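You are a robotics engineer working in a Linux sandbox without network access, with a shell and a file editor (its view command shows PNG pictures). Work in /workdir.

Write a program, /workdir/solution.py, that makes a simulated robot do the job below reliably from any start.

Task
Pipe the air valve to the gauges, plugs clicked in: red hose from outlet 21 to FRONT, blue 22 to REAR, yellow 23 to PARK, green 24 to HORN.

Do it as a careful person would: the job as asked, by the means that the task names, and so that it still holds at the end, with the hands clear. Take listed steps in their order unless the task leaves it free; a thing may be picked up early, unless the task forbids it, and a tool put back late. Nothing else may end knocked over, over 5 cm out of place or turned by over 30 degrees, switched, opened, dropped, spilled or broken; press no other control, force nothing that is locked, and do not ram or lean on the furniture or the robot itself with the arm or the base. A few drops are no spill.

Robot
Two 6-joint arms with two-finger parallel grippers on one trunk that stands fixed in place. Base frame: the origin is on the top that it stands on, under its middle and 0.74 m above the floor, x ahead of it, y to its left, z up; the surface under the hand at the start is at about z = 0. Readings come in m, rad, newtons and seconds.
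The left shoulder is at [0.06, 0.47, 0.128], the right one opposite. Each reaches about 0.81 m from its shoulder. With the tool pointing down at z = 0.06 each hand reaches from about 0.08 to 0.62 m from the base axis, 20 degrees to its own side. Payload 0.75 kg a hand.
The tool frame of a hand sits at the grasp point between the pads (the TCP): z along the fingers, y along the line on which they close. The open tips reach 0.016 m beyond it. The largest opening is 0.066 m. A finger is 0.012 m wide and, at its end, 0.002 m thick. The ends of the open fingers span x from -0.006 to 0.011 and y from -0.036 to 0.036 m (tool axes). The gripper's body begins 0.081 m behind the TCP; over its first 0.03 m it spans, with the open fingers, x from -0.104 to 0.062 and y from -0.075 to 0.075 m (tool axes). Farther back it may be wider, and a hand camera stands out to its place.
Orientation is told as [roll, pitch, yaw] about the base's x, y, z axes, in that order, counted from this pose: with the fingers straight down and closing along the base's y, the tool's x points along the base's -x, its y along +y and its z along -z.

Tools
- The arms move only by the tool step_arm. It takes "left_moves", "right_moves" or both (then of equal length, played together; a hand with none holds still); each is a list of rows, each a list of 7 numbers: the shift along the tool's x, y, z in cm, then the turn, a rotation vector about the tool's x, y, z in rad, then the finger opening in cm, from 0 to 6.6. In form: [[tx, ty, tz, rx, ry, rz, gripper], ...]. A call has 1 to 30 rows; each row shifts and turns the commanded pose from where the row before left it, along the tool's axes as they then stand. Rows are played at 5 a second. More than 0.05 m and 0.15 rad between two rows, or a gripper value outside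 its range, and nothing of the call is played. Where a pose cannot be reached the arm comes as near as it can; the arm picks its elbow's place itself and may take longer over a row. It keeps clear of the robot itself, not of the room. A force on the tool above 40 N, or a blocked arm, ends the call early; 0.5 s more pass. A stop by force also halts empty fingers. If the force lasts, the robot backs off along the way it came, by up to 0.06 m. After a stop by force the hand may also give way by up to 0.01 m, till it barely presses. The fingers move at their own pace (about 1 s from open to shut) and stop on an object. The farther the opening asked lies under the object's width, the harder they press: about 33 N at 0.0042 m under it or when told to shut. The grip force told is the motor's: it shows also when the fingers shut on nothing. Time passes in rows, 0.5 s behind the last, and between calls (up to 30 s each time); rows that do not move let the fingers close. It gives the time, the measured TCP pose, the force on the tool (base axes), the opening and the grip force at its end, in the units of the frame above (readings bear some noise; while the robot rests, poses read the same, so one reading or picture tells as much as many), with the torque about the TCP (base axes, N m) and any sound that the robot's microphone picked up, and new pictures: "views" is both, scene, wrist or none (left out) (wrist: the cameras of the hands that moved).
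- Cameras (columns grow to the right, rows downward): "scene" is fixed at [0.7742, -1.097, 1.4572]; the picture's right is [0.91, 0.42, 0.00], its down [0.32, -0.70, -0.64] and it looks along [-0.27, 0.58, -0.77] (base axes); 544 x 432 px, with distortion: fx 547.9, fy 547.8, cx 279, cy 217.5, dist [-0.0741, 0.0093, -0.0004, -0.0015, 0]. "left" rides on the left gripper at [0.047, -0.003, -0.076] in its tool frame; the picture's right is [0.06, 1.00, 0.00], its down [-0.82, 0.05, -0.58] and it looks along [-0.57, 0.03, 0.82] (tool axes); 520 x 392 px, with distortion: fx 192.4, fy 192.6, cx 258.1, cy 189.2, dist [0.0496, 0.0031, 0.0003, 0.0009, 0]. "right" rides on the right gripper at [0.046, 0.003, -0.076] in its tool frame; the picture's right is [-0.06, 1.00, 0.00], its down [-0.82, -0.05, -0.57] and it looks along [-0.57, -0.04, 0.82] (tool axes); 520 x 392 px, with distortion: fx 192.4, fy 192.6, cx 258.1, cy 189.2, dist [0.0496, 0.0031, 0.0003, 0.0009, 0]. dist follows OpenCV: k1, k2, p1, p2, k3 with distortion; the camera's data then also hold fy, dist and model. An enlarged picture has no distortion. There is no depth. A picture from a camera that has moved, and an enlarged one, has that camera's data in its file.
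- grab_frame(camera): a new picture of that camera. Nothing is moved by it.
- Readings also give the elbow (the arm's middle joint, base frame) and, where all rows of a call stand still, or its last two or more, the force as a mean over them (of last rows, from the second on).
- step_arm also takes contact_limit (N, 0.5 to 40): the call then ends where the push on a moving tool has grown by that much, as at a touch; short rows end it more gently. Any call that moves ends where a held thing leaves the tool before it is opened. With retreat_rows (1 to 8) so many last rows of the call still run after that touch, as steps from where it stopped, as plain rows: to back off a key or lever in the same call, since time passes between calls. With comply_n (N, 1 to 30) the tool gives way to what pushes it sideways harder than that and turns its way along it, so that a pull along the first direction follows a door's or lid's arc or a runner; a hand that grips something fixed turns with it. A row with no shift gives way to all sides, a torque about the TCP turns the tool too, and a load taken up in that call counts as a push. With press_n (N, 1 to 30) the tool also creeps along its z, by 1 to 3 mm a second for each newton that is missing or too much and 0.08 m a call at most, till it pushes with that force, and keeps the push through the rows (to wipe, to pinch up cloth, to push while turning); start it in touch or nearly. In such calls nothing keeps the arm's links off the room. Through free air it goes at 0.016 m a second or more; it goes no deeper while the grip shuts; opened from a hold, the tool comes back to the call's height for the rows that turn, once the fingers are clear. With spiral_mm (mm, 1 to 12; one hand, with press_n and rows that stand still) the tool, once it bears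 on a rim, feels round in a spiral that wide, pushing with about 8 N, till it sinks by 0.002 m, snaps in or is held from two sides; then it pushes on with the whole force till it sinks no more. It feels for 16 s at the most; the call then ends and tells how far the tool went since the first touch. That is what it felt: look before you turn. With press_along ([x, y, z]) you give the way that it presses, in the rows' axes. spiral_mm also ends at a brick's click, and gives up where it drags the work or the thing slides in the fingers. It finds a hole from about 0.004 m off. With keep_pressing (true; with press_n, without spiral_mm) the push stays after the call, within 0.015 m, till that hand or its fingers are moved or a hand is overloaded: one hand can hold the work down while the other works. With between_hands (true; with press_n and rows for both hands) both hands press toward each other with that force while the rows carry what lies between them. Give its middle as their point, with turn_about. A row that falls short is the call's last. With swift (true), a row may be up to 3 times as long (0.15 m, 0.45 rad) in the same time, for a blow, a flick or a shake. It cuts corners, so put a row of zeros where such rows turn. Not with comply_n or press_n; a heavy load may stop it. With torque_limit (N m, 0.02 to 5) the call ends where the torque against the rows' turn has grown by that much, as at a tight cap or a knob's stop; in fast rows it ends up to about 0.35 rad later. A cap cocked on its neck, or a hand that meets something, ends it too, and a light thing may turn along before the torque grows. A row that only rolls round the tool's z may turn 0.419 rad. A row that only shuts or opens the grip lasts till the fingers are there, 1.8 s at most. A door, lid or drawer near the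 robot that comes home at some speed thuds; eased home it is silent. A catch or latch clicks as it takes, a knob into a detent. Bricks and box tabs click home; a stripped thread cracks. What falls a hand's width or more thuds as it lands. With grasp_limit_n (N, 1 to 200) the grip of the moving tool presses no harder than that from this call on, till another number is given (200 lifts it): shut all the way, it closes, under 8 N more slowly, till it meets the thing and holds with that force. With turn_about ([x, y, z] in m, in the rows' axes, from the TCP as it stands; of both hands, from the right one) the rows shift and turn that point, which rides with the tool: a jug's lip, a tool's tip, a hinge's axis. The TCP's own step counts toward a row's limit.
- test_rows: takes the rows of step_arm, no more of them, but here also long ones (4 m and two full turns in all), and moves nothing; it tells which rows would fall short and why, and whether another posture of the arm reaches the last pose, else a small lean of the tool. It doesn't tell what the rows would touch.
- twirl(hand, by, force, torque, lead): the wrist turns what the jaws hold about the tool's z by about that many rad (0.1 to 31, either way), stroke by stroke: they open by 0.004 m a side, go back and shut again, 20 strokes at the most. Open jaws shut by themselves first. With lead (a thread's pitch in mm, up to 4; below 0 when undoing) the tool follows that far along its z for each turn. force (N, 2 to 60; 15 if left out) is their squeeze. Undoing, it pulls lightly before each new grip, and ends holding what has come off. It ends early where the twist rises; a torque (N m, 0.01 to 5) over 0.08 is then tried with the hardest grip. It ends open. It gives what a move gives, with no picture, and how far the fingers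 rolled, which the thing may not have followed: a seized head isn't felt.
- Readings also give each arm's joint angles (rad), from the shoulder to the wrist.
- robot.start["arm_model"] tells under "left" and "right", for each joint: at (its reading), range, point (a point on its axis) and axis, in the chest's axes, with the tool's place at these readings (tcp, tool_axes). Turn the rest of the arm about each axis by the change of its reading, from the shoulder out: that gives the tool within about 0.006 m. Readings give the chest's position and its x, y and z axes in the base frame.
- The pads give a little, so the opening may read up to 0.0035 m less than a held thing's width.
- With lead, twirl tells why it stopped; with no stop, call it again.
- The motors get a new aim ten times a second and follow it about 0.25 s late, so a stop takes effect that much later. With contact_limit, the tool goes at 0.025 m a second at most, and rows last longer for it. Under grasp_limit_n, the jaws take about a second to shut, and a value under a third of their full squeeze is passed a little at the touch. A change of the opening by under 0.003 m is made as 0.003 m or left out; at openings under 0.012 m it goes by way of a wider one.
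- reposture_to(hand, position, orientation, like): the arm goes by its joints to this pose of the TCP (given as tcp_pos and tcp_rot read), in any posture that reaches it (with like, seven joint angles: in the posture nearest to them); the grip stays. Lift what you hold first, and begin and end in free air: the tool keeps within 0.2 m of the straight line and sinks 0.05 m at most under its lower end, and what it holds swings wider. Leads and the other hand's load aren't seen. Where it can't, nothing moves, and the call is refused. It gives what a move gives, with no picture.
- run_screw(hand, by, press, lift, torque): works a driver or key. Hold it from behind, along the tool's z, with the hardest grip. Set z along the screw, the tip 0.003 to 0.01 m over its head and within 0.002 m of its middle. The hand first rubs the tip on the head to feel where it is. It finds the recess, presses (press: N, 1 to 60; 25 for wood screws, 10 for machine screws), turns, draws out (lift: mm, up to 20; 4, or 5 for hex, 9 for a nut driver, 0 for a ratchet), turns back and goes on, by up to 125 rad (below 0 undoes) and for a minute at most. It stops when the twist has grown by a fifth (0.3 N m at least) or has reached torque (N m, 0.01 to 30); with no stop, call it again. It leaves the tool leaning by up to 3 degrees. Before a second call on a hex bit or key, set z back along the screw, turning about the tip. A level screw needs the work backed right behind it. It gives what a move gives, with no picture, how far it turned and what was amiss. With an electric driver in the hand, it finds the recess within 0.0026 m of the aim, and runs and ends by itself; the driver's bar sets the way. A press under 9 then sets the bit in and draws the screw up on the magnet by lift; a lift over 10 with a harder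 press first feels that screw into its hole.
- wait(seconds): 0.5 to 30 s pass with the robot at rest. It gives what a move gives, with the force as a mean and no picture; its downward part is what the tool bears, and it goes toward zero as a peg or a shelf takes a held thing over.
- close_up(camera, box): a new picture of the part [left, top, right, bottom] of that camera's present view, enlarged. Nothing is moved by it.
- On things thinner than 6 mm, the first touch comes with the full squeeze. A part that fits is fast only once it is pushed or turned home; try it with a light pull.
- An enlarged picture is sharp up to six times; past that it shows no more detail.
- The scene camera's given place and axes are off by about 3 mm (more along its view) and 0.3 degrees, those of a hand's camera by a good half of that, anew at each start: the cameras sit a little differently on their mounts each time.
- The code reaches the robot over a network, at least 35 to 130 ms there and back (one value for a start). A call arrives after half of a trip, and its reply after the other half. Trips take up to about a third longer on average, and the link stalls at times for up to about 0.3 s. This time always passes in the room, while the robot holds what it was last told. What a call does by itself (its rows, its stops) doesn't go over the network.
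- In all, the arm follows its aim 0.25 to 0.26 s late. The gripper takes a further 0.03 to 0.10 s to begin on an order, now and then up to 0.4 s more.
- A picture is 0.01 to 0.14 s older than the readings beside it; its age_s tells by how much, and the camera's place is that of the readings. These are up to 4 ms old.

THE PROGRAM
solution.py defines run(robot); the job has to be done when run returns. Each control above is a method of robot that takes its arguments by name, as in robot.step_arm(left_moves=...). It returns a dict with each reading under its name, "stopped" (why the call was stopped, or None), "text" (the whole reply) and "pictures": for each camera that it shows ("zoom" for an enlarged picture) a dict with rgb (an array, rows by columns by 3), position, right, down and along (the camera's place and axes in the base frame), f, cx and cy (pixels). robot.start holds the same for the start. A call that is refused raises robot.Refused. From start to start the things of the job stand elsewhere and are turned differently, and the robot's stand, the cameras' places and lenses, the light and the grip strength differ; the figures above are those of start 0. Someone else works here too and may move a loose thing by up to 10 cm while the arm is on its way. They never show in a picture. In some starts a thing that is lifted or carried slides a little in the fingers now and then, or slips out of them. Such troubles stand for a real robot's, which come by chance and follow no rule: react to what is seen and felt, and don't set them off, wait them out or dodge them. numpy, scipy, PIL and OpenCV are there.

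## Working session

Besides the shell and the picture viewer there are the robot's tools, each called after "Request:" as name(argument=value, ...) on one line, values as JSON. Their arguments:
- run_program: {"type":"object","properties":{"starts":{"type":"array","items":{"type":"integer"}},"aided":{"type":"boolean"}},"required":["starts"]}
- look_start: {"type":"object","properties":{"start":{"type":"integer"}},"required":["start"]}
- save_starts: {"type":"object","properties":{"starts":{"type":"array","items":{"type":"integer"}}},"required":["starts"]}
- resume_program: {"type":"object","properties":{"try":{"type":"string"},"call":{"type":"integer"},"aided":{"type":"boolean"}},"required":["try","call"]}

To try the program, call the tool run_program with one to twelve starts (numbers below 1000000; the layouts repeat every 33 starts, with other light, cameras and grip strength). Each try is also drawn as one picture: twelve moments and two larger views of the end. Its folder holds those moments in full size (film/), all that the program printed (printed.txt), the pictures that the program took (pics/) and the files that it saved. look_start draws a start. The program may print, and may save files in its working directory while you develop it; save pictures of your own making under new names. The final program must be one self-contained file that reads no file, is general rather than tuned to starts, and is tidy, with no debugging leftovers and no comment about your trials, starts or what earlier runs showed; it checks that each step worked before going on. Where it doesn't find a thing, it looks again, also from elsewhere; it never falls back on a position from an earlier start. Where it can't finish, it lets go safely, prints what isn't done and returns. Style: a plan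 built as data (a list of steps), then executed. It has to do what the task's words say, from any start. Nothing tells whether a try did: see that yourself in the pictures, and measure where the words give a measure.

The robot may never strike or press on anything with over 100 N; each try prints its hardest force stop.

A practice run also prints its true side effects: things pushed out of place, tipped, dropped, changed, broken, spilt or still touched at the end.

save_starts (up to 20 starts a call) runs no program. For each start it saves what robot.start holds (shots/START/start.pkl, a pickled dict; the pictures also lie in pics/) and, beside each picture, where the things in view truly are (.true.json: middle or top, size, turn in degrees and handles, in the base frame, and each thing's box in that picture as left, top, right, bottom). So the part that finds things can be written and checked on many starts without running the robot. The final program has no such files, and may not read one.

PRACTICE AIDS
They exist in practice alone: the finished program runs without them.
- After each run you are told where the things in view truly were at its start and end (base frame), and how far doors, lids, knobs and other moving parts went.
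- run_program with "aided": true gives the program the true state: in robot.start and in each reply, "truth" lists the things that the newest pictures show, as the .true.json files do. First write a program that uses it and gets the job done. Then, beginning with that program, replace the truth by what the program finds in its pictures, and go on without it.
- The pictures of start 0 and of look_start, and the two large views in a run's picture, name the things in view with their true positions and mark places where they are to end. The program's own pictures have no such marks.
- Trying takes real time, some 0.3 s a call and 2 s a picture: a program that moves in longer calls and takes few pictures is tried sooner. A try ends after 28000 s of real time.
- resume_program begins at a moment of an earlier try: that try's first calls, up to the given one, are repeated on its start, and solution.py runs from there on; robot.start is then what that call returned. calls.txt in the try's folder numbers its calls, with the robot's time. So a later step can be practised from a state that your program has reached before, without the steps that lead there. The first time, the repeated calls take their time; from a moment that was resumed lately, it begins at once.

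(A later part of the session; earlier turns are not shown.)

```bash
cd /workdir; cat src/4_job.py
```

```text
# ---------------------------------------------------------------- grasps

HULL = np.array([(x, y, z) for z, half_x, half_y in ((0.014, 0.006, 0.018), (-0.010, 0.012, 0.028), (-0.040, 0.018, 0.040),
                                                    (-0.081, 0.034, 0.075), (-0.110, 0.030, 0.060))
                 for x in np.linspace(-half_x, half_x, 5) for y in np.linspace(-half_y, half_y, 7)]
                + [(x, y, -0.085) for x in (0.062, -0.070, -0.104) for y in (-0.022, 0.022)])


def grip_on_plug(lean):
    """The tool's pose in the frame of a plug whose y points to the side the hand comes from."""
    axes = np.array([[0, 1, 0], [0, 0, 1], [1, 0, 0]]) @ tool_axes(0, lean)
    return pose(PLUG_MIDDLE + [0, 0.008, -0.015 * np.sin(lean)], axes)


def raised(grasp, lean, height):
    return grasp @ pose(about_y(-lean) @ [0, 0, -height])


def clear(tool, seated):
    """Whether the gripper, posed in the rig's frame, keeps off the table, the rig and the seated plugs."""
    x, y, z = carry(tool, HULL).T
    plugs = [(p.x - 0.009, p.x + 0.009, p.y - 0.009, p.y + 0.009, 0.036) for p in map(PORTS.get, seated)]
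    margin = 0.005
    return z.min() > -RIG_HEIGHT - 0.004 and not any(
        np.any((x > x0 - margin) & (x < x1 + margin) & (y > y0 - margin) & (y < y1 + margin) & (z < top + 0.003))
        for x0, x1, y0, y1, top in BLOCKS + plugs)


def lying(x, y, nose):
    """In the rig's frame: a plug on the board with its middle at this place and its nose in this direction."""
    return placed(axes_along(unit(np.array([*nose[:2], 0.0]))), PLUG_MIDDLE, np.array([x, y, LYING_HEIGHT - RIG_HEIGHT]))


def lies_flat(plug):
    return abs(plug[2, 2]) < 0.33 and carry(plug, PLUG_MIDDLE)[2] < LYING_HEIGHT + 0.02


def find_grasp(arm, plug, lean, rig, seated, most):
    """The tool pose on the plug, rolled round it as little as arm and rig allow, by `most` degrees; else None."""
    upright = abs(plug[2, 2]) > 0.6
    plug = pose(plug[:3, 3], axes_along(plug[:3, 2], SIDES[arm.side] * rig[:3, 1] if upright else UP))
    local = inv(rig) @ plug
    if lies_flat(plug):  # its seeming slope and height are the hand's own error
        local = lying(*carry(local, PLUG_MIDDLE)[:2], local[:3, 2])
    for roll in sorted(np.arange(-most, most + 1, 10), key=abs):
        way = [raised(pose(axes=about_z(roll * DEG)) @ grip_on_plug(lean), lean, height) for height in (0, 0.03, 0.06)]
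        if all(reaches(arm.side, plug @ T) and clear(local @ T, seated) for T in way):
            return plug @ way[0]
    return None


def nose_down(arm, rig, tip, heading):
    """The tool pose that holds its plug upright with the tip at this place of the rig's frame."""
    axes = tool_axes(heading, GRIP_LEAN - np.pi / 2) @ arm.skew[:3, :3].T
    swing = np.cross(axes @ arm.held[:3, 2], -UP)
    axes = turn(unit(swing + 1e-12) * np.arcsin(np.linalg.norm(swing))) @ axes
    return rig @ placed(axes, carry(arm.held, PLUG_TIP), np.asarray(tip, float))


def stand_off(name, heading, height=0.05, back=0.06):
    return mouth(name) + about_z(heading) @ [back, 0, height]


def heading_at(arm, rig, name):
    """The port's heading, turned toward the arm's own side as far as its reach demands."""
    for heading in PORTS[name].heading + SIDES[arm.side] * np.arange(0, 31, 3) * DEG:
        if reaches(arm.side, *(nose_down(arm, rig, tip, heading) for tip in (mouth(name), stand_off(name, heading)))):
            return heading
    raise Trouble(f"port {name} is out of reach as the plug is held")


def bend(arm, rig, down):
    """Waypoints from the tool pose `down` on a lying plug to an upright plug in front of the rig."""
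    outward = SIDES[arm.side]
    start = pose(0.03 * UP - 0.005 * outward * rig[:3, 1]) @ down
    upright = nose_down(arm, rig, (0.13, 0.13 * outward, 0.07), outward * np.pi / 2)
    tail = carry(arm.held, PLUG_TAIL)
    shift = carry(upright, tail) - carry(start, tail)
    return [down, start] + [placed(T[:3, :3], tail, carry(start, tail) + shift * [s ** 1.6, s ** 1.6, s])
                            for T, s in zip(leg(arm.side, start, upright, 9), np.arange(1, 10) / 9)]


def hoisted(arm, rig, x):
    """Waypoints for the hand from which a hose hangs.

    They draw it off the end of the rig, bring it forward to this x of the rig's frame, and inward as far as it goes.
    """
    outward, heights = SIDES[arm.side], np.arange(0.60, 0.43, -0.01)
    axes, ahead = tool_axes(outward * 110 * DEG, -55 * DEG), carry(rig, [x, -rig[1, 3], 0])[0]
    choices = [[pose((rig[0, 3] + 0.02, 0.37 * outward, z), axes) for z in heights],
               [pose((ahead, 0.35 * outward, z), axes) for z in heights],
               [pose((ahead, y * outward, 0.44), axes) for y in np.arange(-0.02, 0.3, 0.01)]]
    return [first_in_reach(arm.side, poses) for poses in choices]


# ---------------------------------------------------------------- the job

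Hold = namedtuple("Hold", "higher narrowest widest")  # a place to grip a plug, and how the fingers then read
BODY, FERRULE = Hold(0.0, 0.0115, 0.0185), Hold(0.017, 0.007, 0.0105)
BODY_PUSHES = ((14, 4), (17, 3), (20, 2.5), (23, 2), (26, 1.5))  # newtons, and degrees of rocking
SHOULDER_PUSHES = ((18, 3), (22, 3), (26, 3), (30, 3), (34, 3))
LOOKOUTS = [  # x and outward y in the rig's frame, and the camera's distance
    (0.167, 0.255, 0.30), (0.17, 0.37, 0.30), (0.17, 0.03, 0.30), (0.03, 0.32, 0.40), (0.02, 0.10, 0.44)]
CATCH_X = 0.165  # where in the rig's frame a loose end is caught
DRAW = 0.07  # how far a hoisted hose is drawn away from the hand that catches it
TETHER = 0.33  # how far along the rig a plug is laid from its hose's seated end
SIDEWAYS = 0.46  # the hands look no farther out than this
IN_FRONT = 11  # the last waypoint of a route that is in front of the rig


class Job:
    """`plugs` holds the pose of each loose plug that was last found, under the name of its port."""

    def __init__(self, robot):
        self.robot = robot
        self.arms = {side: Arm(robot, side) for side in SIDES}
        self.rig, self.lane, self.surveyed = None, None, False
        self.plugs, self.fumbles, self.seated = {}, Counter(), set()

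    def arm_of(self, name):
        return self.arms[PORTS[name].side]

    def holding(self):
        return [arm for arm in self.arms.values() if arm.held is not None]

    # ---- moving

    def play(self, paths):
        """Plays equally long lists of tool poses, one for each arm that moves."""
        for first in range(0, len(next(iter(paths.values()))), 30):
            reply = self.robot.step_arm(**{f"{arm.side}_moves": arm.rows(path[first:first + 30])
                                           for arm, path in paths.items()})
            for arm in self.arms.values():
                arm.read(reply)
                arm.snapped |= arm in paths and "snap" in reply["text"]
                arm.stops += f"({arm.side} hand)" in (reply["stopped"] or "")
                if arm in paths and (reply["stopped"] or f"{arm.side} hand out of reach" in reply["text"]):
                    arm.aim = arm.at
            for arm in self.arms.values():
                if arm.held is not None and arm.width < FERRULE.narrowest:
                    arm.held = None
                    raise Trouble(f"the plug slipped out of the {arm.side} hand")
            if reply["stopped"]:
                raise Trouble(f"a move was stopped: {reply['stopped']}")

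    def move(self, routes, step=0.03):
        """Takes each arm through its waypoints, in step with the other."""
        paths = {arm: [arm.aim] for arm in routes}
        for goals in zip(*routes.values()):
            count = max(rows_needed(arm.side, paths[arm][-1], goal, step) for arm, goal in zip(routes, goals))
            for arm, goal in zip(routes, goals):
                paths[arm] += leg(arm.side, paths[arm][-1], goal, count)
        self.play({arm: path[1:] for arm, path in paths.items()})

    def settle(self, arm, goal, tolerance):
        """Brings the tool closer to the goal than the joints' friction lets a plain move."""
        for _ in range(4):
            self.play({arm: leg(arm.side, arm.aim, goal, rows_needed(arm.side, arm.aim, goal, 0.01)) + swirl(goal, 0.006)})
            arm.aim = arm.at
            distance, angle = apart(arm.at, goal)
            if distance < tolerance and angle < 1 * DEG:
                break

    def set_fingers(self, arm, opening):
        arm.opening = opening
        self.play({arm: [arm.aim] * 3})

    def lookout(self, arm, x, y, distance, slant=12, height=LYING_HEIGHT):
        """A place on the board, and a tool pose that looks down on it; slantwise if it is far, but not over the rig."""
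        place = carry(self.rig, [x, y * SIDES[arm.side], height - RIG_HEIGHT])
        place[1] = np.clip(place[1], -SIDEWAYS, SIDEWAYS)
        poses = [arm.gazing(place, self.rig[:3, :3] @ tool_axes(SIDES[arm.side] * np.pi / 2, -lean * DEG), distance)
                 for lean in (range(slant, 53, 8) if x > 0.1 else range(slant, -13, -8))]
        return place, first_in_reach(arm.side, poses, LOOKING_ROOM)

    def home(self, arm):
        return self.lookout(arm, *LOOKOUTS[0])[1]

    def go_home(self):
        """Takes the empty hands out of the way."""
        empty = [arm for arm in self.arms.values() if arm.held is None]
        if empty and self.rig is not None:
            self.move({arm: [self.home(arm)] for arm in empty})

    def park(self):
        """Draws the hands back from over the finished work."""
        self.move({arm: [pose((0.15, 0.15 * SIDES[side], 0.36), tool_axes(SIDES[side] * 120 * DEG, -5 * DEG))]
                   for side, arm in self.arms.items()})

    # ---- looking

    def survey(self):
        """Finds the rig from high above; then each hand takes a closer look at its own ports."""
        for x, y, heading in ((0.27, 0.12, 180), (0.27, 0.22, 150), (0.35, 0.12, 180), (0.20, 0.18, 130)):
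            self.move({arm: [pose((x, y * SIDES[arm.side], 0.33), tool_axes(heading * DEG * SIDES[arm.side], 5 * DEG))]
                       for arm in self.arms.values()})
            match, rough = max((arm.look().manifold() for arm in self.arms.values()), key=lambda found: found[0])
            if match > 0.3 and self.survey_closely(rough):
                return
        raise Trouble("the rig is not found")

    def overlook(self, rough):
        """Each hand looks down on its own ports, from above any hoses. Gives its view and the rig's pose in it."""
        heading, leans, distance = (120, range(-15, 6, 3), 0.39) if self.seated else (180, (5,), 0.22)
        poses = {arm: [arm.gazing(carry(rough, middle_of(side)), tool_axes(SIDES[side] * heading * DEG, lean * DEG), distance)
                       for lean in leans] for side, arm in self.arms.items()}
        self.move({arm: [first_in_reach(arm.side, poses[arm], LOOKING_ROOM)] for arm in poses})
        views = {side: arm.look(carry(rough, middle_of(side)), 0.34) for side, arm in self.arms.items()}
        return {side: (view, view.rig(self.seated, rough, middle_of(side), 0.06)) for side, view in views.items()}

    def survey_closely(self, rough):
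        seen = {}
        for side, (view, rig) in self.overlook(rough).items():
            matches = [view.match(port_edges, rig @ pose(mouth(name)))
                       for name, port in PORTS.items() if port.side == side and name not in self.seated]
            if matches and np.median(matches) < (0.4 if self.seated else 0.52):
                return False
            # The rig stands level: what tilt it seems to have is the hand's own.
            hand = self.arms[side].at[:3, 3]
            seen[side] = hand + turn(np.cross(rig[:3, 2], UP)) @ (carry(rig, middle_of(side)) - hand)
        axes = about_z(bearing(seen["left"] - seen["right"]) - bearing(middle_of("left") - middle_of("right")))
        rig = placed(axes, sum(map(middle_of, SIDES)) / 2, np.r_[sum(seen.values())[:2] / 2, RIG_HEIGHT])
        self.surveyed = apart(rig, rough)[1] < 10 * DEG and np.hypot(*(carry(rig, middle_of("left")) - seen["left"])[:2]) < 0.018
        if self.surveyed:
            self.rig = rig
        return self.surveyed

    def inspect(self):
        """Looks over the finished work: a port that shows its open mouth has lost its plug."""
        looks = self.overlook(self.rig)
        for colour, names in HOSES.items():
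            for name in names:
                view, rig = looks[PORTS[name].side]
                port = rig @ pose(mouth(name))
                if view.match(port_edges, port) > 0.6 and view.shows(port, colour, 5, 35) < 0.2:
                    self.seated.discard(name)
        if len(self.seated) < len(PORTS):
            raise Trouble("a plug has come out")

    def search(self, arm, colour, near, radius, known):
        """The loose plug of that colour nearest to this place, apart from those known or held. None if there is none."""
        known = known + [hand.at @ hand.held for hand in self.holding()]
        taken = [carry(self.rig, mouth(name)) for name in PORTS if colour == "yellow" or name in self.seated]
        taken += [carry(plug, PLUG_MIDDLE) for plug in known]
        places = [place for place in arm.look(near, 0.42).lumps(colour, near[2])
                  if np.linalg.norm(place - near) < radius and all(np.hypot(*(place - other)[:2]) > 0.025 for other in taken)]
        places.sort(key=lambda place: np.linalg.norm(place - near))
        plugs = (arm.look(place, 0.11).plug_near(place, colour) for place in places[:5])
        return next((plug for plug in plugs if plug is not None and all(apart(plug, other)[0] > 0.06 for other in known)), None)

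    def spot(self, arm, colour, lookout, known):
        """Goes to that lookout and searches from there."""
        near, T = self.lookout(arm, *lookout)
        self.move({other: [T if other is arm else self.home(other)] for other in self.arms.values() if other.held is None})
        return self.search(arm, colour, near, 0.3, known)

    def find(self, colour, names):
        """Finds a plug of the hose for each of these ports, or at least one: in front of the rig, then all around it."""
        found = []
        for lookout, arm in product(LOOKOUTS, self.arms.values()):
            plug = self.spot(arm, colour, lookout, found) if len(found) < len(names) else None
            found += [] if plug is None else [plug]
        self.go_home()
        if not found:
            raise Trouble(f"no {colour} plug is found")
        found.sort(key=lambda plug: plug[1, 3])
        self.plugs = dict(zip(names if found[0][1, 3] < 0 else names[-len(found):], found))
        if self.lane is None:  # the first hose leaves its place free for the others
            self.lane = np.clip(np.mean([(inv(self.rig) @ plug)[0, 3] for plug in found]), 0.13, 0.17)

    def sight_held(self, arm):
        """Measures how the plug sits between the fingers."""
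        plug = arm.at @ arm.held
        for span, reach, turns, depths in ((0.12, 0.015, spins((0, -10, 10, -20, 20), z=ROLLS), (1, 0.95, 1.05)),
< truncated lines 277-392 >
...:
                self.take(colour, movable[0], self.any_lean(movable[0]))
                self.shift(self.arm_of(movable[0]))
            elif handy:
                self.take(colour, handy[0])
                self.catch(self.arm_of(handy[0]))
            else:
                break
        raise Trouble(f"a {colour} plug is out of reach")

    def shift(self, arm):
        """Draws the plug in hand outward to a handy place."""
        outward = SIDES[arm.side]
        x, y, _ = carry(inv(self.rig) @ arm.at @ arm.held, PLUG_MIDDLE)
        x = x if 0.12 < x < 0.24 else self.lane
        far = np.clip(outward * y + 0.02, 0.22, 0.36)
        if OTHER_END[arm.target] in self.seated:
            x, far = self.lane, outward * self.along_lane(arm)
        places = [self.rig @ lying(x, outward * y, (0, outward)) for y in np.arange(far, 0.40, 0.01)]
        down = next((place for place in places if self.can_take(arm, place, 0.022)), places[-1]) @ inv(arm.held)
        height = 0.03 if lies_flat(arm.at @ arm.held) and apart(arm.at, down)[1] < 45 * DEG else 0.10
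        self.move({arm: [arm.lifted(height), pose(height * UP) @ down, pose(0.03 * UP) @ down]}, step=0.015)
        self.put_down(arm, down)

    def along_lane(self, arm):
        """The y in the rig's frame at which the plug in hand lies when its hose is drawn out."""
        outward, other = SIDES[arm.side], OTHER_END[arm.target]
        if other in self.seated:
            return PORTS[other].y + outward * TETHER
        return np.clip(-carry(self.rig, [self.lane, 0, 0])[1], -0.11, 0.11) + outward * HOSE_SPAN / 2

    def way_from_lane(self, arm):
        """The waypoints by which the plug in hand would have come from a hose lying along the lane."""
        place = lying(self.lane, self.along_lane(arm), (0, SIDES[arm.side]))
        return bend(arm, self.rig, self.rig @ place @ inv(arm.held))

    def hoist(self, arm, x):
        """Lifts the hose by the plug in hand and stands its loose plug on the board."""
        *sweep, top = hoisted(arm, self.rig, x)
        down = pose(-0.04 * UP) @ top
        drawn = pose(DRAW * SIDES[arm.side] * self.rig[:3, 1]) @ down
        arm.route = self.way_from_lane(arm) + [drawn]
        self.move({arm: [arm.lifted(np.clip(0.2 - arm.at[2, 3], 0, 0.15)), *sweep, top]}, step=0.015)
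        # Lowered slowly, the plug scrapes on the board till its swing has died down.
        self.play({arm: leg(arm.side, top, down, 45) + leg(arm.side, down, drawn, 10) + [drawn] * 4})

    def stand_up(self, arm, other, colour):
        """Takes up the hoisted hose's slack till the other hand sees its loose plug upright. Gives that plug, or None."""
        y = SIDES[other.side] * (inv(self.rig) @ arm.at)[1, 3] + DRAW + 0.03
        for rise in (0, 0.018, 0.012, 0.012):
            self.move({arm: [pose(rise * UP) @ arm.aim] * 4}, step=0.002)
            plug = self.spot(other, colour, (CATCH_X, y, 0.23, 44, STANDING_HEIGHT), [])
            if plug is None or -plug[2, 2] > np.cos(22 * DEG):
                break
        return plug

    def catch(self, arm):
        """Takes the loose end of the hose in hand with the other hand and makes an arch of it, or lays it out straight."""
        colour, name = next(colour for colour in HOSES if arm.target in HOSES[colour]), OTHER_END[arm.target]
        other, x = self.arm_of(name), CATCH_X - 0.02
        for _ in range(7):
            self.go_home()
            self.hoist(arm, x)
            plug = self.stand_up(arm, other, colour)
            error = -0.025 if plug is None else carry(inv(self.rig) @ plug, PLUG_MIDDLE)[0] - CATCH_X
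            if plug is not None and error > -0.04 and self.can_take(other, plug):
                self.plugs[name] = plug
                self.take(colour, name)
                other.route = self.way_from_lane(other) + [other.lifted(0.06)]
                self.move({hand: hand.route[:-3:-1] for hand in (arm, other)}, step=0.02)
                arm.route, other.route = arm.route[:-1], other.route[:-1]
                return
            x = np.clip(x - 0.8 * error, 0.08, 0.21)
        self.go_home()
        y = SIDES[arm.side] * min(0.40, SIDEWAYS - 0.03 - SIDES[arm.side] * self.rig[1, 3])
        down = self.rig @ lying(CATCH_X, y, (0, SIDES[arm.side])) @ inv(arm.held)
        self.move({arm: [pose(0.03 * UP) @ down]}, step=0.015)
        self.put_down(arm, down)

    def put_down(self, arm, down):
        self.move({arm: [pose(-0.006 * UP) @ down]}, step=0.004)
        arm.forget_plug()
        self.set_fingers(arm, GRIP_OPENING)
        self.move({arm: [arm.lifted(0.06)]})
        arm.opening = OPEN

    def bring(self):
        """Carries the arch over the other hoses to its ports."""
        for arm in self.holding():
            name, heading = arm.target, heading_at(arm, self.rig, arm.target)
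            if arm.side == "right":
                over = [((0.12, -0.13, 0.23), -np.pi / 2), (stand_off(name, heading, 0.23), heading)]
            else:
                over = [((0.11, 0.13, 0.17), 80 * DEG), ((0.08, min(PORTS[name].y + 0.05, 0.18), 0.17), 75 * DEG)]
            arm.route += [nose_down(arm, self.rig, *waypoint) for waypoint in over + [(stand_off(name, heading), heading)]]
        self.move({arm: arm.route[IN_FRONT:] for arm in self.holding()}, step=0.025)

    # ---- after a mishap

    def retreat(self):
        """Takes the hands back the way they came till they are in front of the rig, and opens the empty ones."""
        for arm in self.arms.values():
            if arm.snapped:
                self.let_go(arm.target)
            elif arm.held is not None and arm.stops > 1:  # its plug is caught on something
                arm.held = None
                self.set_fingers(arm, GRIP_OPENING)
            elif arm.held is not None and arm.port is not None:
                self.withdraw(arm)
        on_way = [arm for arm in self.arms.values() if len(arm.route) > 1]
        if on_way:
            passed = max(1, min(np.argmin([apart(arm.at, T)[0] for T in arm.route]) for arm in on_way))
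            last = min(passed, IN_FRONT)
            self.move({arm: [pose(max(0, arm.route[passed][2, 3] - arm.at[2, 3]) * UP) @ arm.aim]
                       + arm.route[passed:last - 1:-1] for arm in on_way}, step=0.025)
            for arm in on_way:
                arm.route, arm.port = arm.route[:last + 1], None
        for arm in self.arms.values():
            if arm.held is None:
                self.set_fingers(arm, max(arm.opening, GRIP_OPENING))
                self.move({arm: [arm.lifted(np.clip(0.2 - arm.at[2, 3], 0, 0.06))]})
                arm.opening = OPEN
                arm.forget_plug()
            elif arm not in on_way:
                self.put_down(arm, arm.route[0])

    def rescue(self):
        """Gets hold of an end that was lost over the rig; otherwise lays the hose down for a fresh start."""
        holding = self.holding()
        if len(holding) == 1 and len(holding[0].route) > IN_FRONT and OTHER_END[holding[0].target] not in self.seated:
            self.catch(holding[0])
        else:
            self.lay_down()

    def lay_down(self):
        """Unbends the hose and lays down what the hands hold."""
        self.go_home()
        for arm in self.holding():
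            if OTHER_END[arm.target] in self.seated and len(arm.route) > IN_FRONT:
                arm.route[:IN_FRONT] = self.way_from_lane(arm)
        if self.holding():
            self.move({arm: arm.route[:0:-1] for arm in self.holding()}, step=0.025)
        for arm in self.holding():
            arm.route = arm.route[:1]
        for arm in self.holding():
            self.put_down(arm, arm.route[0])
        self.go_home()

    # ---- plugging in

    def over_port(self, arm, height, back=0.0):
        return nose_down(arm, arm.port, about_z(arm.heading) @ [back, 0, height], arm.heading)

    def bearing_on(self, arm, force, tilt=(0, 0, 0)):
        """The pose to command for the plug to push on the port with this force, tilted about its tip."""
        goal = nose_down(arm, arm.port @ pose(min(arm.tip()[2], 0) * UP, turn(tilt)), (0, 0, 0), arm.heading)
        return loaded(arm.side, goal, carry(arm.held, PLUG_TIP), -force * arm.port[:3, 2])

    def feel(self, arm, force, radius):
        """Slides the nose round on the port in a spiral."""
        aim = self.bearing_on(arm, force)
        self.play({arm: leg(arm.side, arm.aim, aim, max(3, rows_needed(arm.side, arm.aim, aim, 0.01))) + swirl(aim, radius)})

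    def rock(self, arm, force, angle):
        """Rocks the plug a little about its tip while pushing, which walks it in without jamming."""
        path = []
        for row in range(19):
            fade = min(1, (18 - row) / 5)
            tilt = about_z(row * np.pi / 6) @ [angle * DEG * min(fade, (row + 1) / 2), 0, 0]
            shake = about_z(-row * np.pi / 3.5) @ [0.003 * fade, 0, 0]
            path.append(pose(shake) @ self.bearing_on(arm, force, tilt))
        self.play({arm: leg(arm.side, arm.aim, path[0], rows_needed(arm.side, arm.aim, path[0], 0.01)) + path[1:]})

    def approach(self, arm, name):
        """Finds the port, from another place if need be, and brings the nose just above it."""
        self.sight_held(arm)
        if (grip_on_plug(GRIP_LEAN) @ arm.held)[2, 2] < np.cos(18 * DEG):
            raise Trouble(f"the plug has turned in the {arm.side} hand")
        arm.heading = heading_at(arm, self.rig, name)
        for height, back in ((0.05, 0.06), (0.065, 0.05), (0.04, 0.075), (0.075, 0.075)):
            arm.port = self.rig @ pose(mouth(name))
            self.move({arm: [self.over_port(arm, height, back)]}, step=0.015)
            if self.sight_rig(arm, name):
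                self.move({arm: [self.over_port(arm, 0.018)]}, step=0.015)
                if self.sight_port(arm, 0.018):
                    self.settle(arm, self.over_port(arm, 0.007), 0.002)
                    self.sight_held(arm)
                    if self.sight_port(arm, 0.006):
                        return
        self.surveyed = False
        raise Trouble(f"port {name} is not seen")

    def enter(self, name):
        """Feels the plug's nose into the port's mouth."""
        arm = self.arm_of(name)
        for _ in range(4):
            self.approach(arm, name)
            seen = arm.port
            for radius, force in ((0.008, 8), (0.010, 11), (0.012, 14)):
                arm.port = seen
                self.feel(arm, 5, radius)
                if np.linalg.norm(arm.tip()[:2]) > 0.007:
                    break
                arm.port = seen @ pose([*arm.tip()[:2], 0])
                self.rock(arm, force, 4)
                if arm.tip()[2] < -0.0055:
                    self.sight_held(arm)
                    arm.port = seen @ pose([*carry(inv(seen) @ arm.at @ arm.held, PLUG_TIP)[:2], 0])
                    return
            self.withdraw(arm)
        raise Trouble(f"the plug does not go into port {name}")

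    def withdraw(self, arm):
        if arm.tip()[2] < 0.004:
            self.feel(arm, -4, 0.004)
            self.move({arm: [self.over_port(arm, 0.025)]}, step=0.004)

    def push(self, arm, pushes):
        """Pushes harder and harder till the plug clicks or slides in the fingers, then tries it with a light pull."""
        for force, angle in pushes:
            if not arm.snapped and arm.tip()[2] > -0.018:
                self.rock(arm, force, angle)
        depth = arm.tip()[2]
        self.feel(arm, -4 if arm.snapped else 0, 0.003)
        arm.snapped &= bool(arm.tip()[2] < depth + 0.003)

    def regrip(self, arm, hold):
        """Grips the plug that stands in its port anew, higher or lower till the fingers' width fits that hold."""
        higher = hold.higher
        for _ in range(4):
            self.set_fingers(arm, 2.6)
            self.sight_held(arm)
            plug = arm.at @ arm.held
            self.settle(arm, plug @ pose(-higher * UP) @ grip_on_plug(GRIP_LEAN) @ inv(arm.skew), 0.0015)
            arm.held = None  # a miss is no slip
            self.set_fingers(arm, 0)
            arm.held = inv(arm.at) @ plug
            if hold.narrowest < arm.width < hold.widest:
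                return
            higher += 0.0025 * np.sign(arm.width - hold.narrowest)
        raise Trouble(f"the {arm.side} hand finds no new grip on its plug")

    def click(self, name):
        """Pushes the plug home. If it does not click, it is drawn out and set in again."""
        arm = self.arm_of(name)
        for again in (False, True, True):
            if again:
                self.withdraw(arm)
                self.enter(name)
            self.push(arm, BODY_PUSHES)
            if not arm.snapped:  # from the ferrule, the fingers bear on the plug's shoulder and cannot slide
                self.regrip(arm, FERRULE)
                self.push(arm, SHOULDER_PUSHES)
            if arm.snapped:
                return
            self.regrip(arm, BODY)
        raise Trouble(f"the plug does not click into port {name}")

    def let_go(self, name):
        arm = self.arm_of(name)
        self.seated.add(name)
        self.move({arm: [arm.at]}, step=0.008)
        heights = (0.012, 0.072, 0.23) if arm.side == "right" else (0.012, 0.072)
        back = [pose(arm.port[:3, :3] @ about_z(arm.heading) @ [0.04, 0, height]) @ arm.at for height in heights]
        arm.forget_plug()
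        self.set_fingers(arm, 2.6)
        self.move({arm: back + [self.home(arm)]})
        arm.opening = OPEN


# ---------------------------------------------------------------- the plan

MISHAPS = 12
RECOVERY = [("retreat",), ("rescue",)]
GIVING_UP = [("retreat",), ("lay_down",)]


def plan(job):
    """The steps that are left, as (action, arguments...)."""
    steps = [] if job.surveyed else [("lay_down",), ("survey",)]
    for colour, ports in HOSES.items():
        names = [name for name in ports if name not in job.seated]
        if names:
            steps += [("pick_up", colour, names), ("bring",)]
            steps += [("enter", name) for name in names]
            steps += [(action, name) for name in names for action in ("click", "let_go")]
    return steps + [("inspect",), ("park",)]


def execute(job, steps):
    """Tells whether all the steps worked."""
    for action, *arguments in steps:
        try:
            getattr(job, action)(*arguments)
        except (Trouble, job.robot.Refused) as trouble:
            print(f"Step {action} did not work: {trouble}.")
            return False
    return True


def run(robot):
    job = Job(robot)
    done = execute(job, plan(job))
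    for _ in range(MISHAPS):
        done = done or execute(job, RECOVERY) and execute(job, plan(job))
    for _ in range(3):
        done = done or execute(job, GIVING_UP)
    for colour, names in HOSES.items():
        for name in names:
            if name not in job.seated:
                print(f"Not done: the {colour} hose is not clicked into {name}.")
```

```bash
cd /workdir; sed -n 272,398p src/4_job.py
```

```text
    def sight_held(self, arm):
        """Measures how the plug sits between the fingers."""
        plug = arm.at @ arm.held
        for span, reach, turns, depths in ((0.12, 0.015, spins((0, -10, 10, -20, 20), z=ROLLS), (1, 0.95, 1.05)),
                                           (0.075, 0.002, spins((0, -4, 4), z=(0, -5, 5)), (1, 0.98, 1.02))):
            view = arm.look(carry(plug, PLUG_MIDDLE + 0.005 * UP), span)
            plug, match = view.locate(plug_edges, plug, PLUG_MIDDLE, reach, turns, depths, 0.2)
        if match < 0.35:
            raise Trouble(f"the plug is not seen in the {arm.side} hand")
        arm.held = inv(arm.at) @ pose(plug[:3, 3], axes_along(plug[:3, 2], -arm.at[:3, 2]))

    def sight_rig(self, arm, name):
        """Picks out the port among the others. Tells whether the rig was seen."""
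        view = arm.look(arm.port[:3, 3], 0.26)
        view.blank_out(arm.at @ arm.held)
        rig, evidence = view.rig_close_by(self.seated, arm.port @ pose(-mouth(name)), name)
        distance, angle = apart(rig @ pose(mouth(name)), arm.port)
        if evidence < 20 or distance > 0.045 or angle > 15 * DEG:
            return False
        port, match = view.port(rig @ pose(mouth(name)), 0.004)
        arm.port = port if match > 0.6 else rig @ pose(mouth(name))
        arm.true_up(self.rig[:3, :3])
        return True

    def sight_port(self, arm, reach):
        """Measures the port from close by. Tells whether it was seen."""
        view = arm.look(arm.port[:3, 3], 0.11 + 3 * reach)
        view.blank_out(arm.at @ arm.held)
        port, match = view.port(arm.port, reach)
        if match > 0.45:
            arm.port = port
        return match > 0.45

    # ---- taking and bringing

    def grasp_on(self, arm, plug, lean):
        grasp = find_grasp(arm, plug, lean, self.rig, self.seated, 20 if lean == GRIP_LEAN and lies_flat(plug) else 50)
        if grasp is None:
            raise Trouble(f"the {arm.side} hand cannot grip the plug where it lies")
        return grasp

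    def close_in(self, arm, colour, plug, lean):
        """Brings the fingers just above the plug, following it if it is not where it was. Gives its pose."""
        far, near = 0.06, 0.025
        height = far
        for _ in range(6):
            self.move({arm: [raised(self.grasp_on(arm, plug, lean), lean, height)]})
            place = carry(plug, PLUG_MIDDLE)
            view = arm.look(place, 0.10 + height)
            plug, match = view.locate(plug_edges, plug, PLUG_MIDDLE, 0.6 * height, spins(y=(0, -6, 6), z=ROLLS),
                                      (1, 0.9, 1.1), 0.15, colour)
            if not view.is_plug(plug, match, colour):
                plug, height = self.search(arm, colour, place, 0.13, []), far
                if plug is None:
                    break
            elif height == far:
                height, arm.opening = near, GRIP_OPENING
            else:
                return plug
        raise Trouble(f"the {colour} plug is no longer where it was")

    def take(self, colour, name, lean=GRIP_LEAN):
        """Grips the plug with the fingertips down on the board, so that it sits deep between them."""
        arm = self.arm_of(name)
        self.fumbles[name] += 1
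        plug = self.close_in(arm, colour, self.plugs[name], lean)
        grasp = self.grasp_on(arm, plug, lean)
        self.settle(arm, raised(grasp, lean, 0.022), 0.002)
        if lies_flat(plug):
            give = grasp[2, 3] - loaded(arm.side, grasp, np.zeros(3), -16 * UP)[2, 3]  # small near the shoulder
            self.move({arm: [raised(grasp, lean, -min(give, 0.011))]}, step=0.003)
        else:
            self.settle(arm, raised(grasp, lean, -0.006), 0.002)
        self.set_fingers(arm, 0)
        if not BODY.narrowest < arm.width < BODY.widest:
            raise Trouble(f"the {arm.side} hand missed the {colour} plug")
        arm.held, arm.route, arm.target = inv(grip_on_plug(lean)), [arm.at], name
        self.sight_held(arm)
        error = inv(arm.held)[:3, 3] - grip_on_plug(lean)[:3, 3]
        leeway = 0.003 * self.fumbles[name]  # an error that comes back each time lies in the camera's mount
        if lean == GRIP_LEAN and (error[1] > 0.002 + leeway or abs(error[2]) > 0.005 + leeway):
            raise Trouble(f"the {arm.side} hand has a poor grip on the {colour} plug")
        self.fumbles[name] = 0

    def can_grip(self, arm, plug, lean, most, spare):
        shifts = spare * np.array([[1, -SIDES[arm.side], 0], [-1, 0, 0]])
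        return all(find_grasp(arm, pose(shift) @ plug, lean, self.rig, self.seated, most) is not None for shift in shifts)

    def can_take(self, arm, plug, spare=0.008):
        """Whether the hand can take the plug as its port needs, with room to spare."""
        return self.can_grip(arm, plug, GRIP_LEAN, 10 if lies_flat(plug) else 40, spare)

    def handy(self, name, plug):
        """Whether the plug can be taken as it lies. For an arch it has to lie flat and nose outward."""
        arm = self.arm_of(name)
        laid_out = plug[1, 2] * SIDES[arm.side] > 0.6 and lies_flat(plug)
        return (laid_out or OTHER_END[name] in self.seated) and self.can_take(arm, plug)

    def any_lean(self, name):
        """A lean of the hand at which it can grip that plug at all; None if there is none."""
        return next((lean * DEG for most, lean in product((10, 30), (15, 0, -15, -30, 30))
                     if self.can_grip(self.arm_of(name), self.plugs[name], lean * DEG, most, 0.005)), None)

    def pick_up(self, colour, names):
        """Takes the hose by its plugs and bends it into an arch. What lies awkwardly is put right first."""
        for _ in range(6):
            if self.holding():
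                return
            self.find(colour, names)
            handy = [name for name, plug in self.plugs.items() if self.fumbles[name] < 2 and self.handy(name, plug)]
            movable = sorted((name for name in self.plugs if name not in handy and self.any_lean(name) is not None),
                             key=self.fumbles.__getitem__)
            straight = len(self.plugs) == 2 and apart(*self.plugs.values())[0] > 0.8 * HOSE_SPAN
            if len(handy) == len(names):
                for name in names:
                    self.take(colour, name)
                for arm in self.holding():
                    arm.route = bend(arm, self.rig, arm.at)
                return self.move({arm: arm.route[1:] for arm in self.holding()}, step=0.025)
            if movable and (not handy or straight and self.fumbles[movable[0]] < 3):
                self.take(colour, movable[0], self.any_lean(movable[0]))
                self.shift(self.arm_of(movable[0]))
            elif handy:
                self.take(colour, handy[0])
                self.catch(self.arm_of(handy[0]))
            else:
```

```bash
cd /workdir; cat src/1_head.py; cat src/3_arms.py
```

```text
"""Pipes the air valve to the gauges.

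Each hose is taken by its two plugs, one in each hand, bent into an arch and clicked in, the valve end first.
The hand cameras find plugs and ports by fitting their edges; the plan is a list of steps, rebuilt after any mishap.
"""
from collections import Counter, namedtuple
from functools import cached_property
from itertools import product

import cv2
import numpy as np
from scipy.spatial.transform import Rotation

MM, DEG = 0.001, np.pi / 180
UP = np.array([0.0, 0.0, 1.0])

HOSES = {"red": ("21", "FRONT"), "blue": ("22", "REAR"), "yellow": ("23", "PARK"), "green": ("24", "HORN")}
OTHER_END = {name: other for ends in HOSES.values() for name, other in (ends, ends[::-1])}

# The rig's frame lies level with the ports' mouths: x toward the hoses, y from the valve to the gauges.
# Each port has the hand that serves it and the side it comes from, clear of the plugs seated before.
Port = namedtuple("Port", "x y side heading")
PORTS = {
    "21": Port(0.034, -0.152, "right", -85 * DEG), "FRONT": Port(0.024, 0.073, "left", 70 * DEG),
    "22": Port(0.034, -0.092, "right", -155 * DEG), "REAR": Port(0.024, 0.183, "left", 80 * DEG),
    "23": Port(-0.026, -0.152, "right", -75 * DEG), "PARK": Port(0.024, 0.018, "left", 24 * DEG),
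    "24": Port(-0.026, -0.092, "right", -155 * DEG), "HORN": Port(0.024, 0.128, "left", 24 * DEG),
}
RIG_HEIGHT = 0.059  # of the ports' mouths
LYING_HEIGHT, STANDING_HEIGHT = 0.0195, 0.036  # of a plug's middle on the board
MANIFOLD = np.array([[0.0075, -0.0095], [0.0573, -0.0095], [0.0573, 0.210], [0.0075, 0.210]])
BLOCKS = [  # x from, x to, y from, y to, top: the plate, the valve, the manifold and the gauges
    (-0.070, 0.070, -0.225, 0.225, -0.041), (-0.046, 0.061, -0.200, -0.040, 0.0),
    (0.007, 0.058, -0.010, 0.210, 0.0), (-0.070, -0.012, -0.010, 0.210, 0.045)]

# The plug's frame: z along the nose, from the front of the collar; x through two corners of the hexagon.
PLUG_TIP, PLUG_MIDDLE, PLUG_TAIL = (np.array([0.0, 0.0, z * MM]) for z in (13.3, -17.0, -35.0))
PLUG_RADIUS, HOSE_SPAN = 8.4 * MM, 0.475  # the span lies between the plugs' middles, with a little slack
GRIP_LEAN = 38 * DEG


class Trouble(Exception):
    """A step did not work."""


# ---------------------------------------------------------------- geometry

inv = np.linalg.inv


def unit(v):
    return v / np.linalg.norm(v, axis=-1, keepdims=True)


def turn(vector):
    return Rotation.from_rotvec(vector).as_matrix()


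def turn_of(axes):
    return Rotation.from_matrix(axes).as_rotvec()


def about_y(angle):
    return turn([0, angle, 0])


def about_z(angle):
    return turn([0, 0, angle])


def spins(x=(0,), y=(0,), z=(0,)):
    """All rotation vectors made of these angles, given in degrees."""
    return np.array(list(product(x, y, z))) * DEG


def pose(position=(0, 0, 0), axes=np.eye(3)):
    T = np.eye(4)
    T[:3, :3], T[:3, 3] = axes, position
    return T


def carry(T, points):
    return np.asarray(points, float) @ T[:3, :3].T + T[:3, 3]


def placed(axes, point, at):
    """The pose with these axes whose `point` lies `at` the given place."""
    return pose(at - axes @ point, axes)


def apart(A, B):
    return np.linalg.norm(A[:3, 3] - B[:3, 3]), np.linalg.norm(turn_of(A[:3, :3].T @ B[:3, :3]))


def axes_along(axis, up=UP):
    """Axes with z along `axis` and y toward `up`."""
    x = unit(np.cross(up, axis) + 1e-9)
    return np.column_stack([x, np.cross(axis, x), axis])


def bearing(vector):
    return np.arctan2(vector[1], vector[0])


def mouth(name):
    return np.array([PORTS[name].x, PORTS[name].y, 0.0])


def middle_of(side):
    return np.mean([mouth(name) for name, port in PORTS.items() if port.side == side], axis=0)


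# ---------------------------------------------------------------- arms

SIDES = {"right": -1, "left": 1}
OPEN, GRIP_OPENING = 6.6, 3.0
UPPER_ARM, FOREARM, HAND = np.array([0.0595, 0.0, 0.3]), 0.3, 0.1997
JOINT_RANGE = np.array([[-3.0, -1.77, 0.45, -3.0, 0.1, -3.0], [3.0, 1.18, 3.0, 3.0, 2.17, 3.0]])
ELBOW_ROOM, LOOKING_ROOM = 0.555, 0.52  # how far the elbow may swing toward the wall: at work, and just for a look
JOINT_STIFFNESS = np.array([55.0, 230.0, 220.0, 50.0, 100.0, 20.0])


def tool_axes(heading, lean):
    """Fingers down with the camera toward `heading`, then swung toward the camera's side by `lean`."""
    return about_z(heading) @ np.diag([1.0, -1.0, -1.0]) @ about_y(lean)


def shoulder(side):
    return np.array([0.06, 0.47 * SIDES[side], 0.128])


def forward(side, q):
    upper = about_z(q[0]) @ about_y(q[1])
    fore = upper @ about_y(q[2])
    axes = fore @ about_z(q[3]) @ about_y(q[4]) @ about_z(q[5])
    return pose(shoulder(side) + upper @ UPPER_ARM + FOREARM * fore[:, 2] + HAND * axes[:, 2], axes)


def inverse(side, T):
    """Joint angles for a tool pose; one too far away gives a straight elbow, which is outside JOINT_RANGE."""
    upper, skew = np.linalg.norm(UPPER_ARM), np.arctan2(UPPER_ARM[0], UPPER_ARM[2])
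    wrist = carry(T, [0, 0, -HAND]) - shoulder(side)
    bend = np.arccos(np.clip((wrist @ wrist - upper ** 2 - FOREARM ** 2) / (2 * upper * FOREARM), -1, 1))
    swing = np.arctan2(wrist[1], wrist[0])
    lift = np.arctan2(np.hypot(*wrist[:2]), wrist[2]) - np.arctan2(FOREARM * np.sin(bend), upper + FOREARM * np.cos(bend))
    M = (about_z(swing) @ about_y(lift + bend)).T @ T[:3, :3]
    return np.array([swing, lift - skew, bend + skew, np.arctan2(M[1, 2], M[0, 2]),
                     np.arccos(np.clip(M[2, 2], -1, 1)), np.arctan2(M[2, 1], -M[2, 0])])


def reaches(side, *poses, room=ELBOW_ROOM):
    joints = np.array([inverse(side, T) for T in poses])
    elbows = shoulder(side)[1] + UPPER_ARM[2] * np.sin(joints[:, 0]) * np.sin(joints[:, 1])
    return bool(np.all((joints > JOINT_RANGE[0]) & (joints < JOINT_RANGE[1])) and elbows.max() < room)


def first_in_reach(side, poses, room=ELBOW_ROOM):
    """The first of these poses that the arm reaches, else the last."""
    return next((T for T in poses if reaches(side, T, room=room)), poses[-1])


def loaded(side, T, point, force):
    """The pose to command so that the soft joints leave the tool at T while its `point` pushes with `force`."""
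    q = inverse(side, T)
    lever = np.array([carry(forward(side, q + d), point) - carry(T, point) for d in 1e-5 * np.eye(6)]) / 1e-5
    return forward(side, q + lever @ force / JOINT_STIFFNESS)


def leg(side, A, B, count):
    """Poses after A up to B: the fingertips go straight, the wrist turns as its joints would."""
    a, b = inverse(side, A), inverse(side, B)
    return [pose(A[:3, 3] + share * (B[:3, 3] - A[:3, 3]), forward(side, a + share * (b - a))[:3, :3])
            for share in np.arange(1, count + 1) / count]


def rows_needed(side, A, B, step):
    poses = [A] + leg(side, A, B, 10)
    distance, angle = 10 * np.max([apart(*pair) for pair in zip(poses, poses[1:])], axis=0)
    joint = np.abs(inverse(side, A) - inverse(side, B)).max()
    return int(np.ceil(max(distance / step, angle / 0.12, joint / 0.16, 1)))


def swirl(T, radius):
    """A level spiral that closes in on T. It shakes the joints out of their friction."""
    count = 3 + round(radius / (0.55 * MM))
    return [pose(about_z(i * np.pi / 3.5) @ [radius * (1 - i / (count - 1)), 0, 0]) @ T for i in range(count)]


class Arm:
    """`at` is the measured tool pose and `aim` the commanded one; `skew` is how the hand is truly turned against `at`.

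    `held` is the plug's pose in the tool's frame and `route` the waypoints from where that plug was taken.
    `target` names the port that it is for, `port` is that port's pose and `heading` the side that the hand comes from.
    """

    def __init__(self, robot, side):
        self.robot, self.side = robot, side
        self.read(robot.start)
        self.aim, self.opening = self.at, OPEN
        self.lens = robot.start["pictures"][side]
        self.mount = inv(self.at) @ camera_pose(self.lens)
        self.target = self.heading = None
        self.forget_plug()

    def forget_plug(self):
        self.held, self.route, self.port, self.skew = None, [], None, np.eye(4)
        self.snapped, self.stops = False, 0

    def read(self, reply):
        axes = Rotation.from_euler("xyz", reply[f"{self.side}_tcp_rot"]).as_matrix() @ np.diag([-1, 1, -1])
        self.at = pose(reply[f"{self.side}_tcp_pos"], axes)
        self.width, self.force = reply[f"{self.side}_width"], np.array(reply[f"{self.side}_wrist_force"])

    def rows(self, poses):
        steps = [inv(A) @ B for A, B in zip([self.aim] + poses, poses)]
        self.aim = poses[-1]
        return [[float(v) for v in (*100 * step[:3, 3], *turn_of(step[:3, :3]), self.opening)] for step in steps]

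    def look(self, point=None, span=None):
        """A picture `span` metres wide around the point, or the whole view."""
        size = np.array(self.lens["rgb"].shape[1::-1])
        corner, zoom = np.zeros(2), 1.0
        if point is not None:
            ray = carry(inv(self.at @ self.skew @ self.mount), point)
            ray[2] = max(ray[2], 0.02)
            zoom = np.clip(size[0] * ray[2] / (span * self.lens["f"]), 1, 5.5)
            centre = ray[:2] / ray[2] * self.lens["f"] + [self.lens["cx"], self.lens["cy"]]
            corner = np.clip(centre - size / zoom / 2, 0, size - size / zoom)
        box = [int(v) for v in (*corner, *(corner + size / zoom))]
        picture = self.robot.close_up(camera=self.side, box=box)["pictures"]["zoom"]
        self.at = camera_pose(picture) @ inv(self.mount)
        return View(picture, self.at @ self.skew @ self.mount)

    def true_up(self, axes):
        """Takes the port to have these axes; what the camera made of them is the hand's own error."""
        error = pose(axes=self.at[:3, :3].T @ axes @ self.port[:3, :3].T @ self.at[:3, :3])
        self.skew, self.held, self.port = error @ self.skew, error @ self.held, self.at @ error @ inv(self.at) @ self.port

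    def tip(self):
        """Where the plug's tip is in the port's frame."""
        return carry(inv(self.port) @ self.at @ self.held, PLUG_TIP)

    def lifted(self, height):
        """The tool's pose raised by this much, or as far as the arm reaches."""
        return first_in_reach(self.side, [pose(share * height * UP) @ self.at for share in np.linspace(1, 0, 7)])

    def gazing(self, point, axes, distance):
        """The tool pose with these axes from which the camera sees the point just ahead of the fingers."""
        return placed(axes, carry(self.mount, distance * unit(np.array([0, -0.52, 1]))), point)
```

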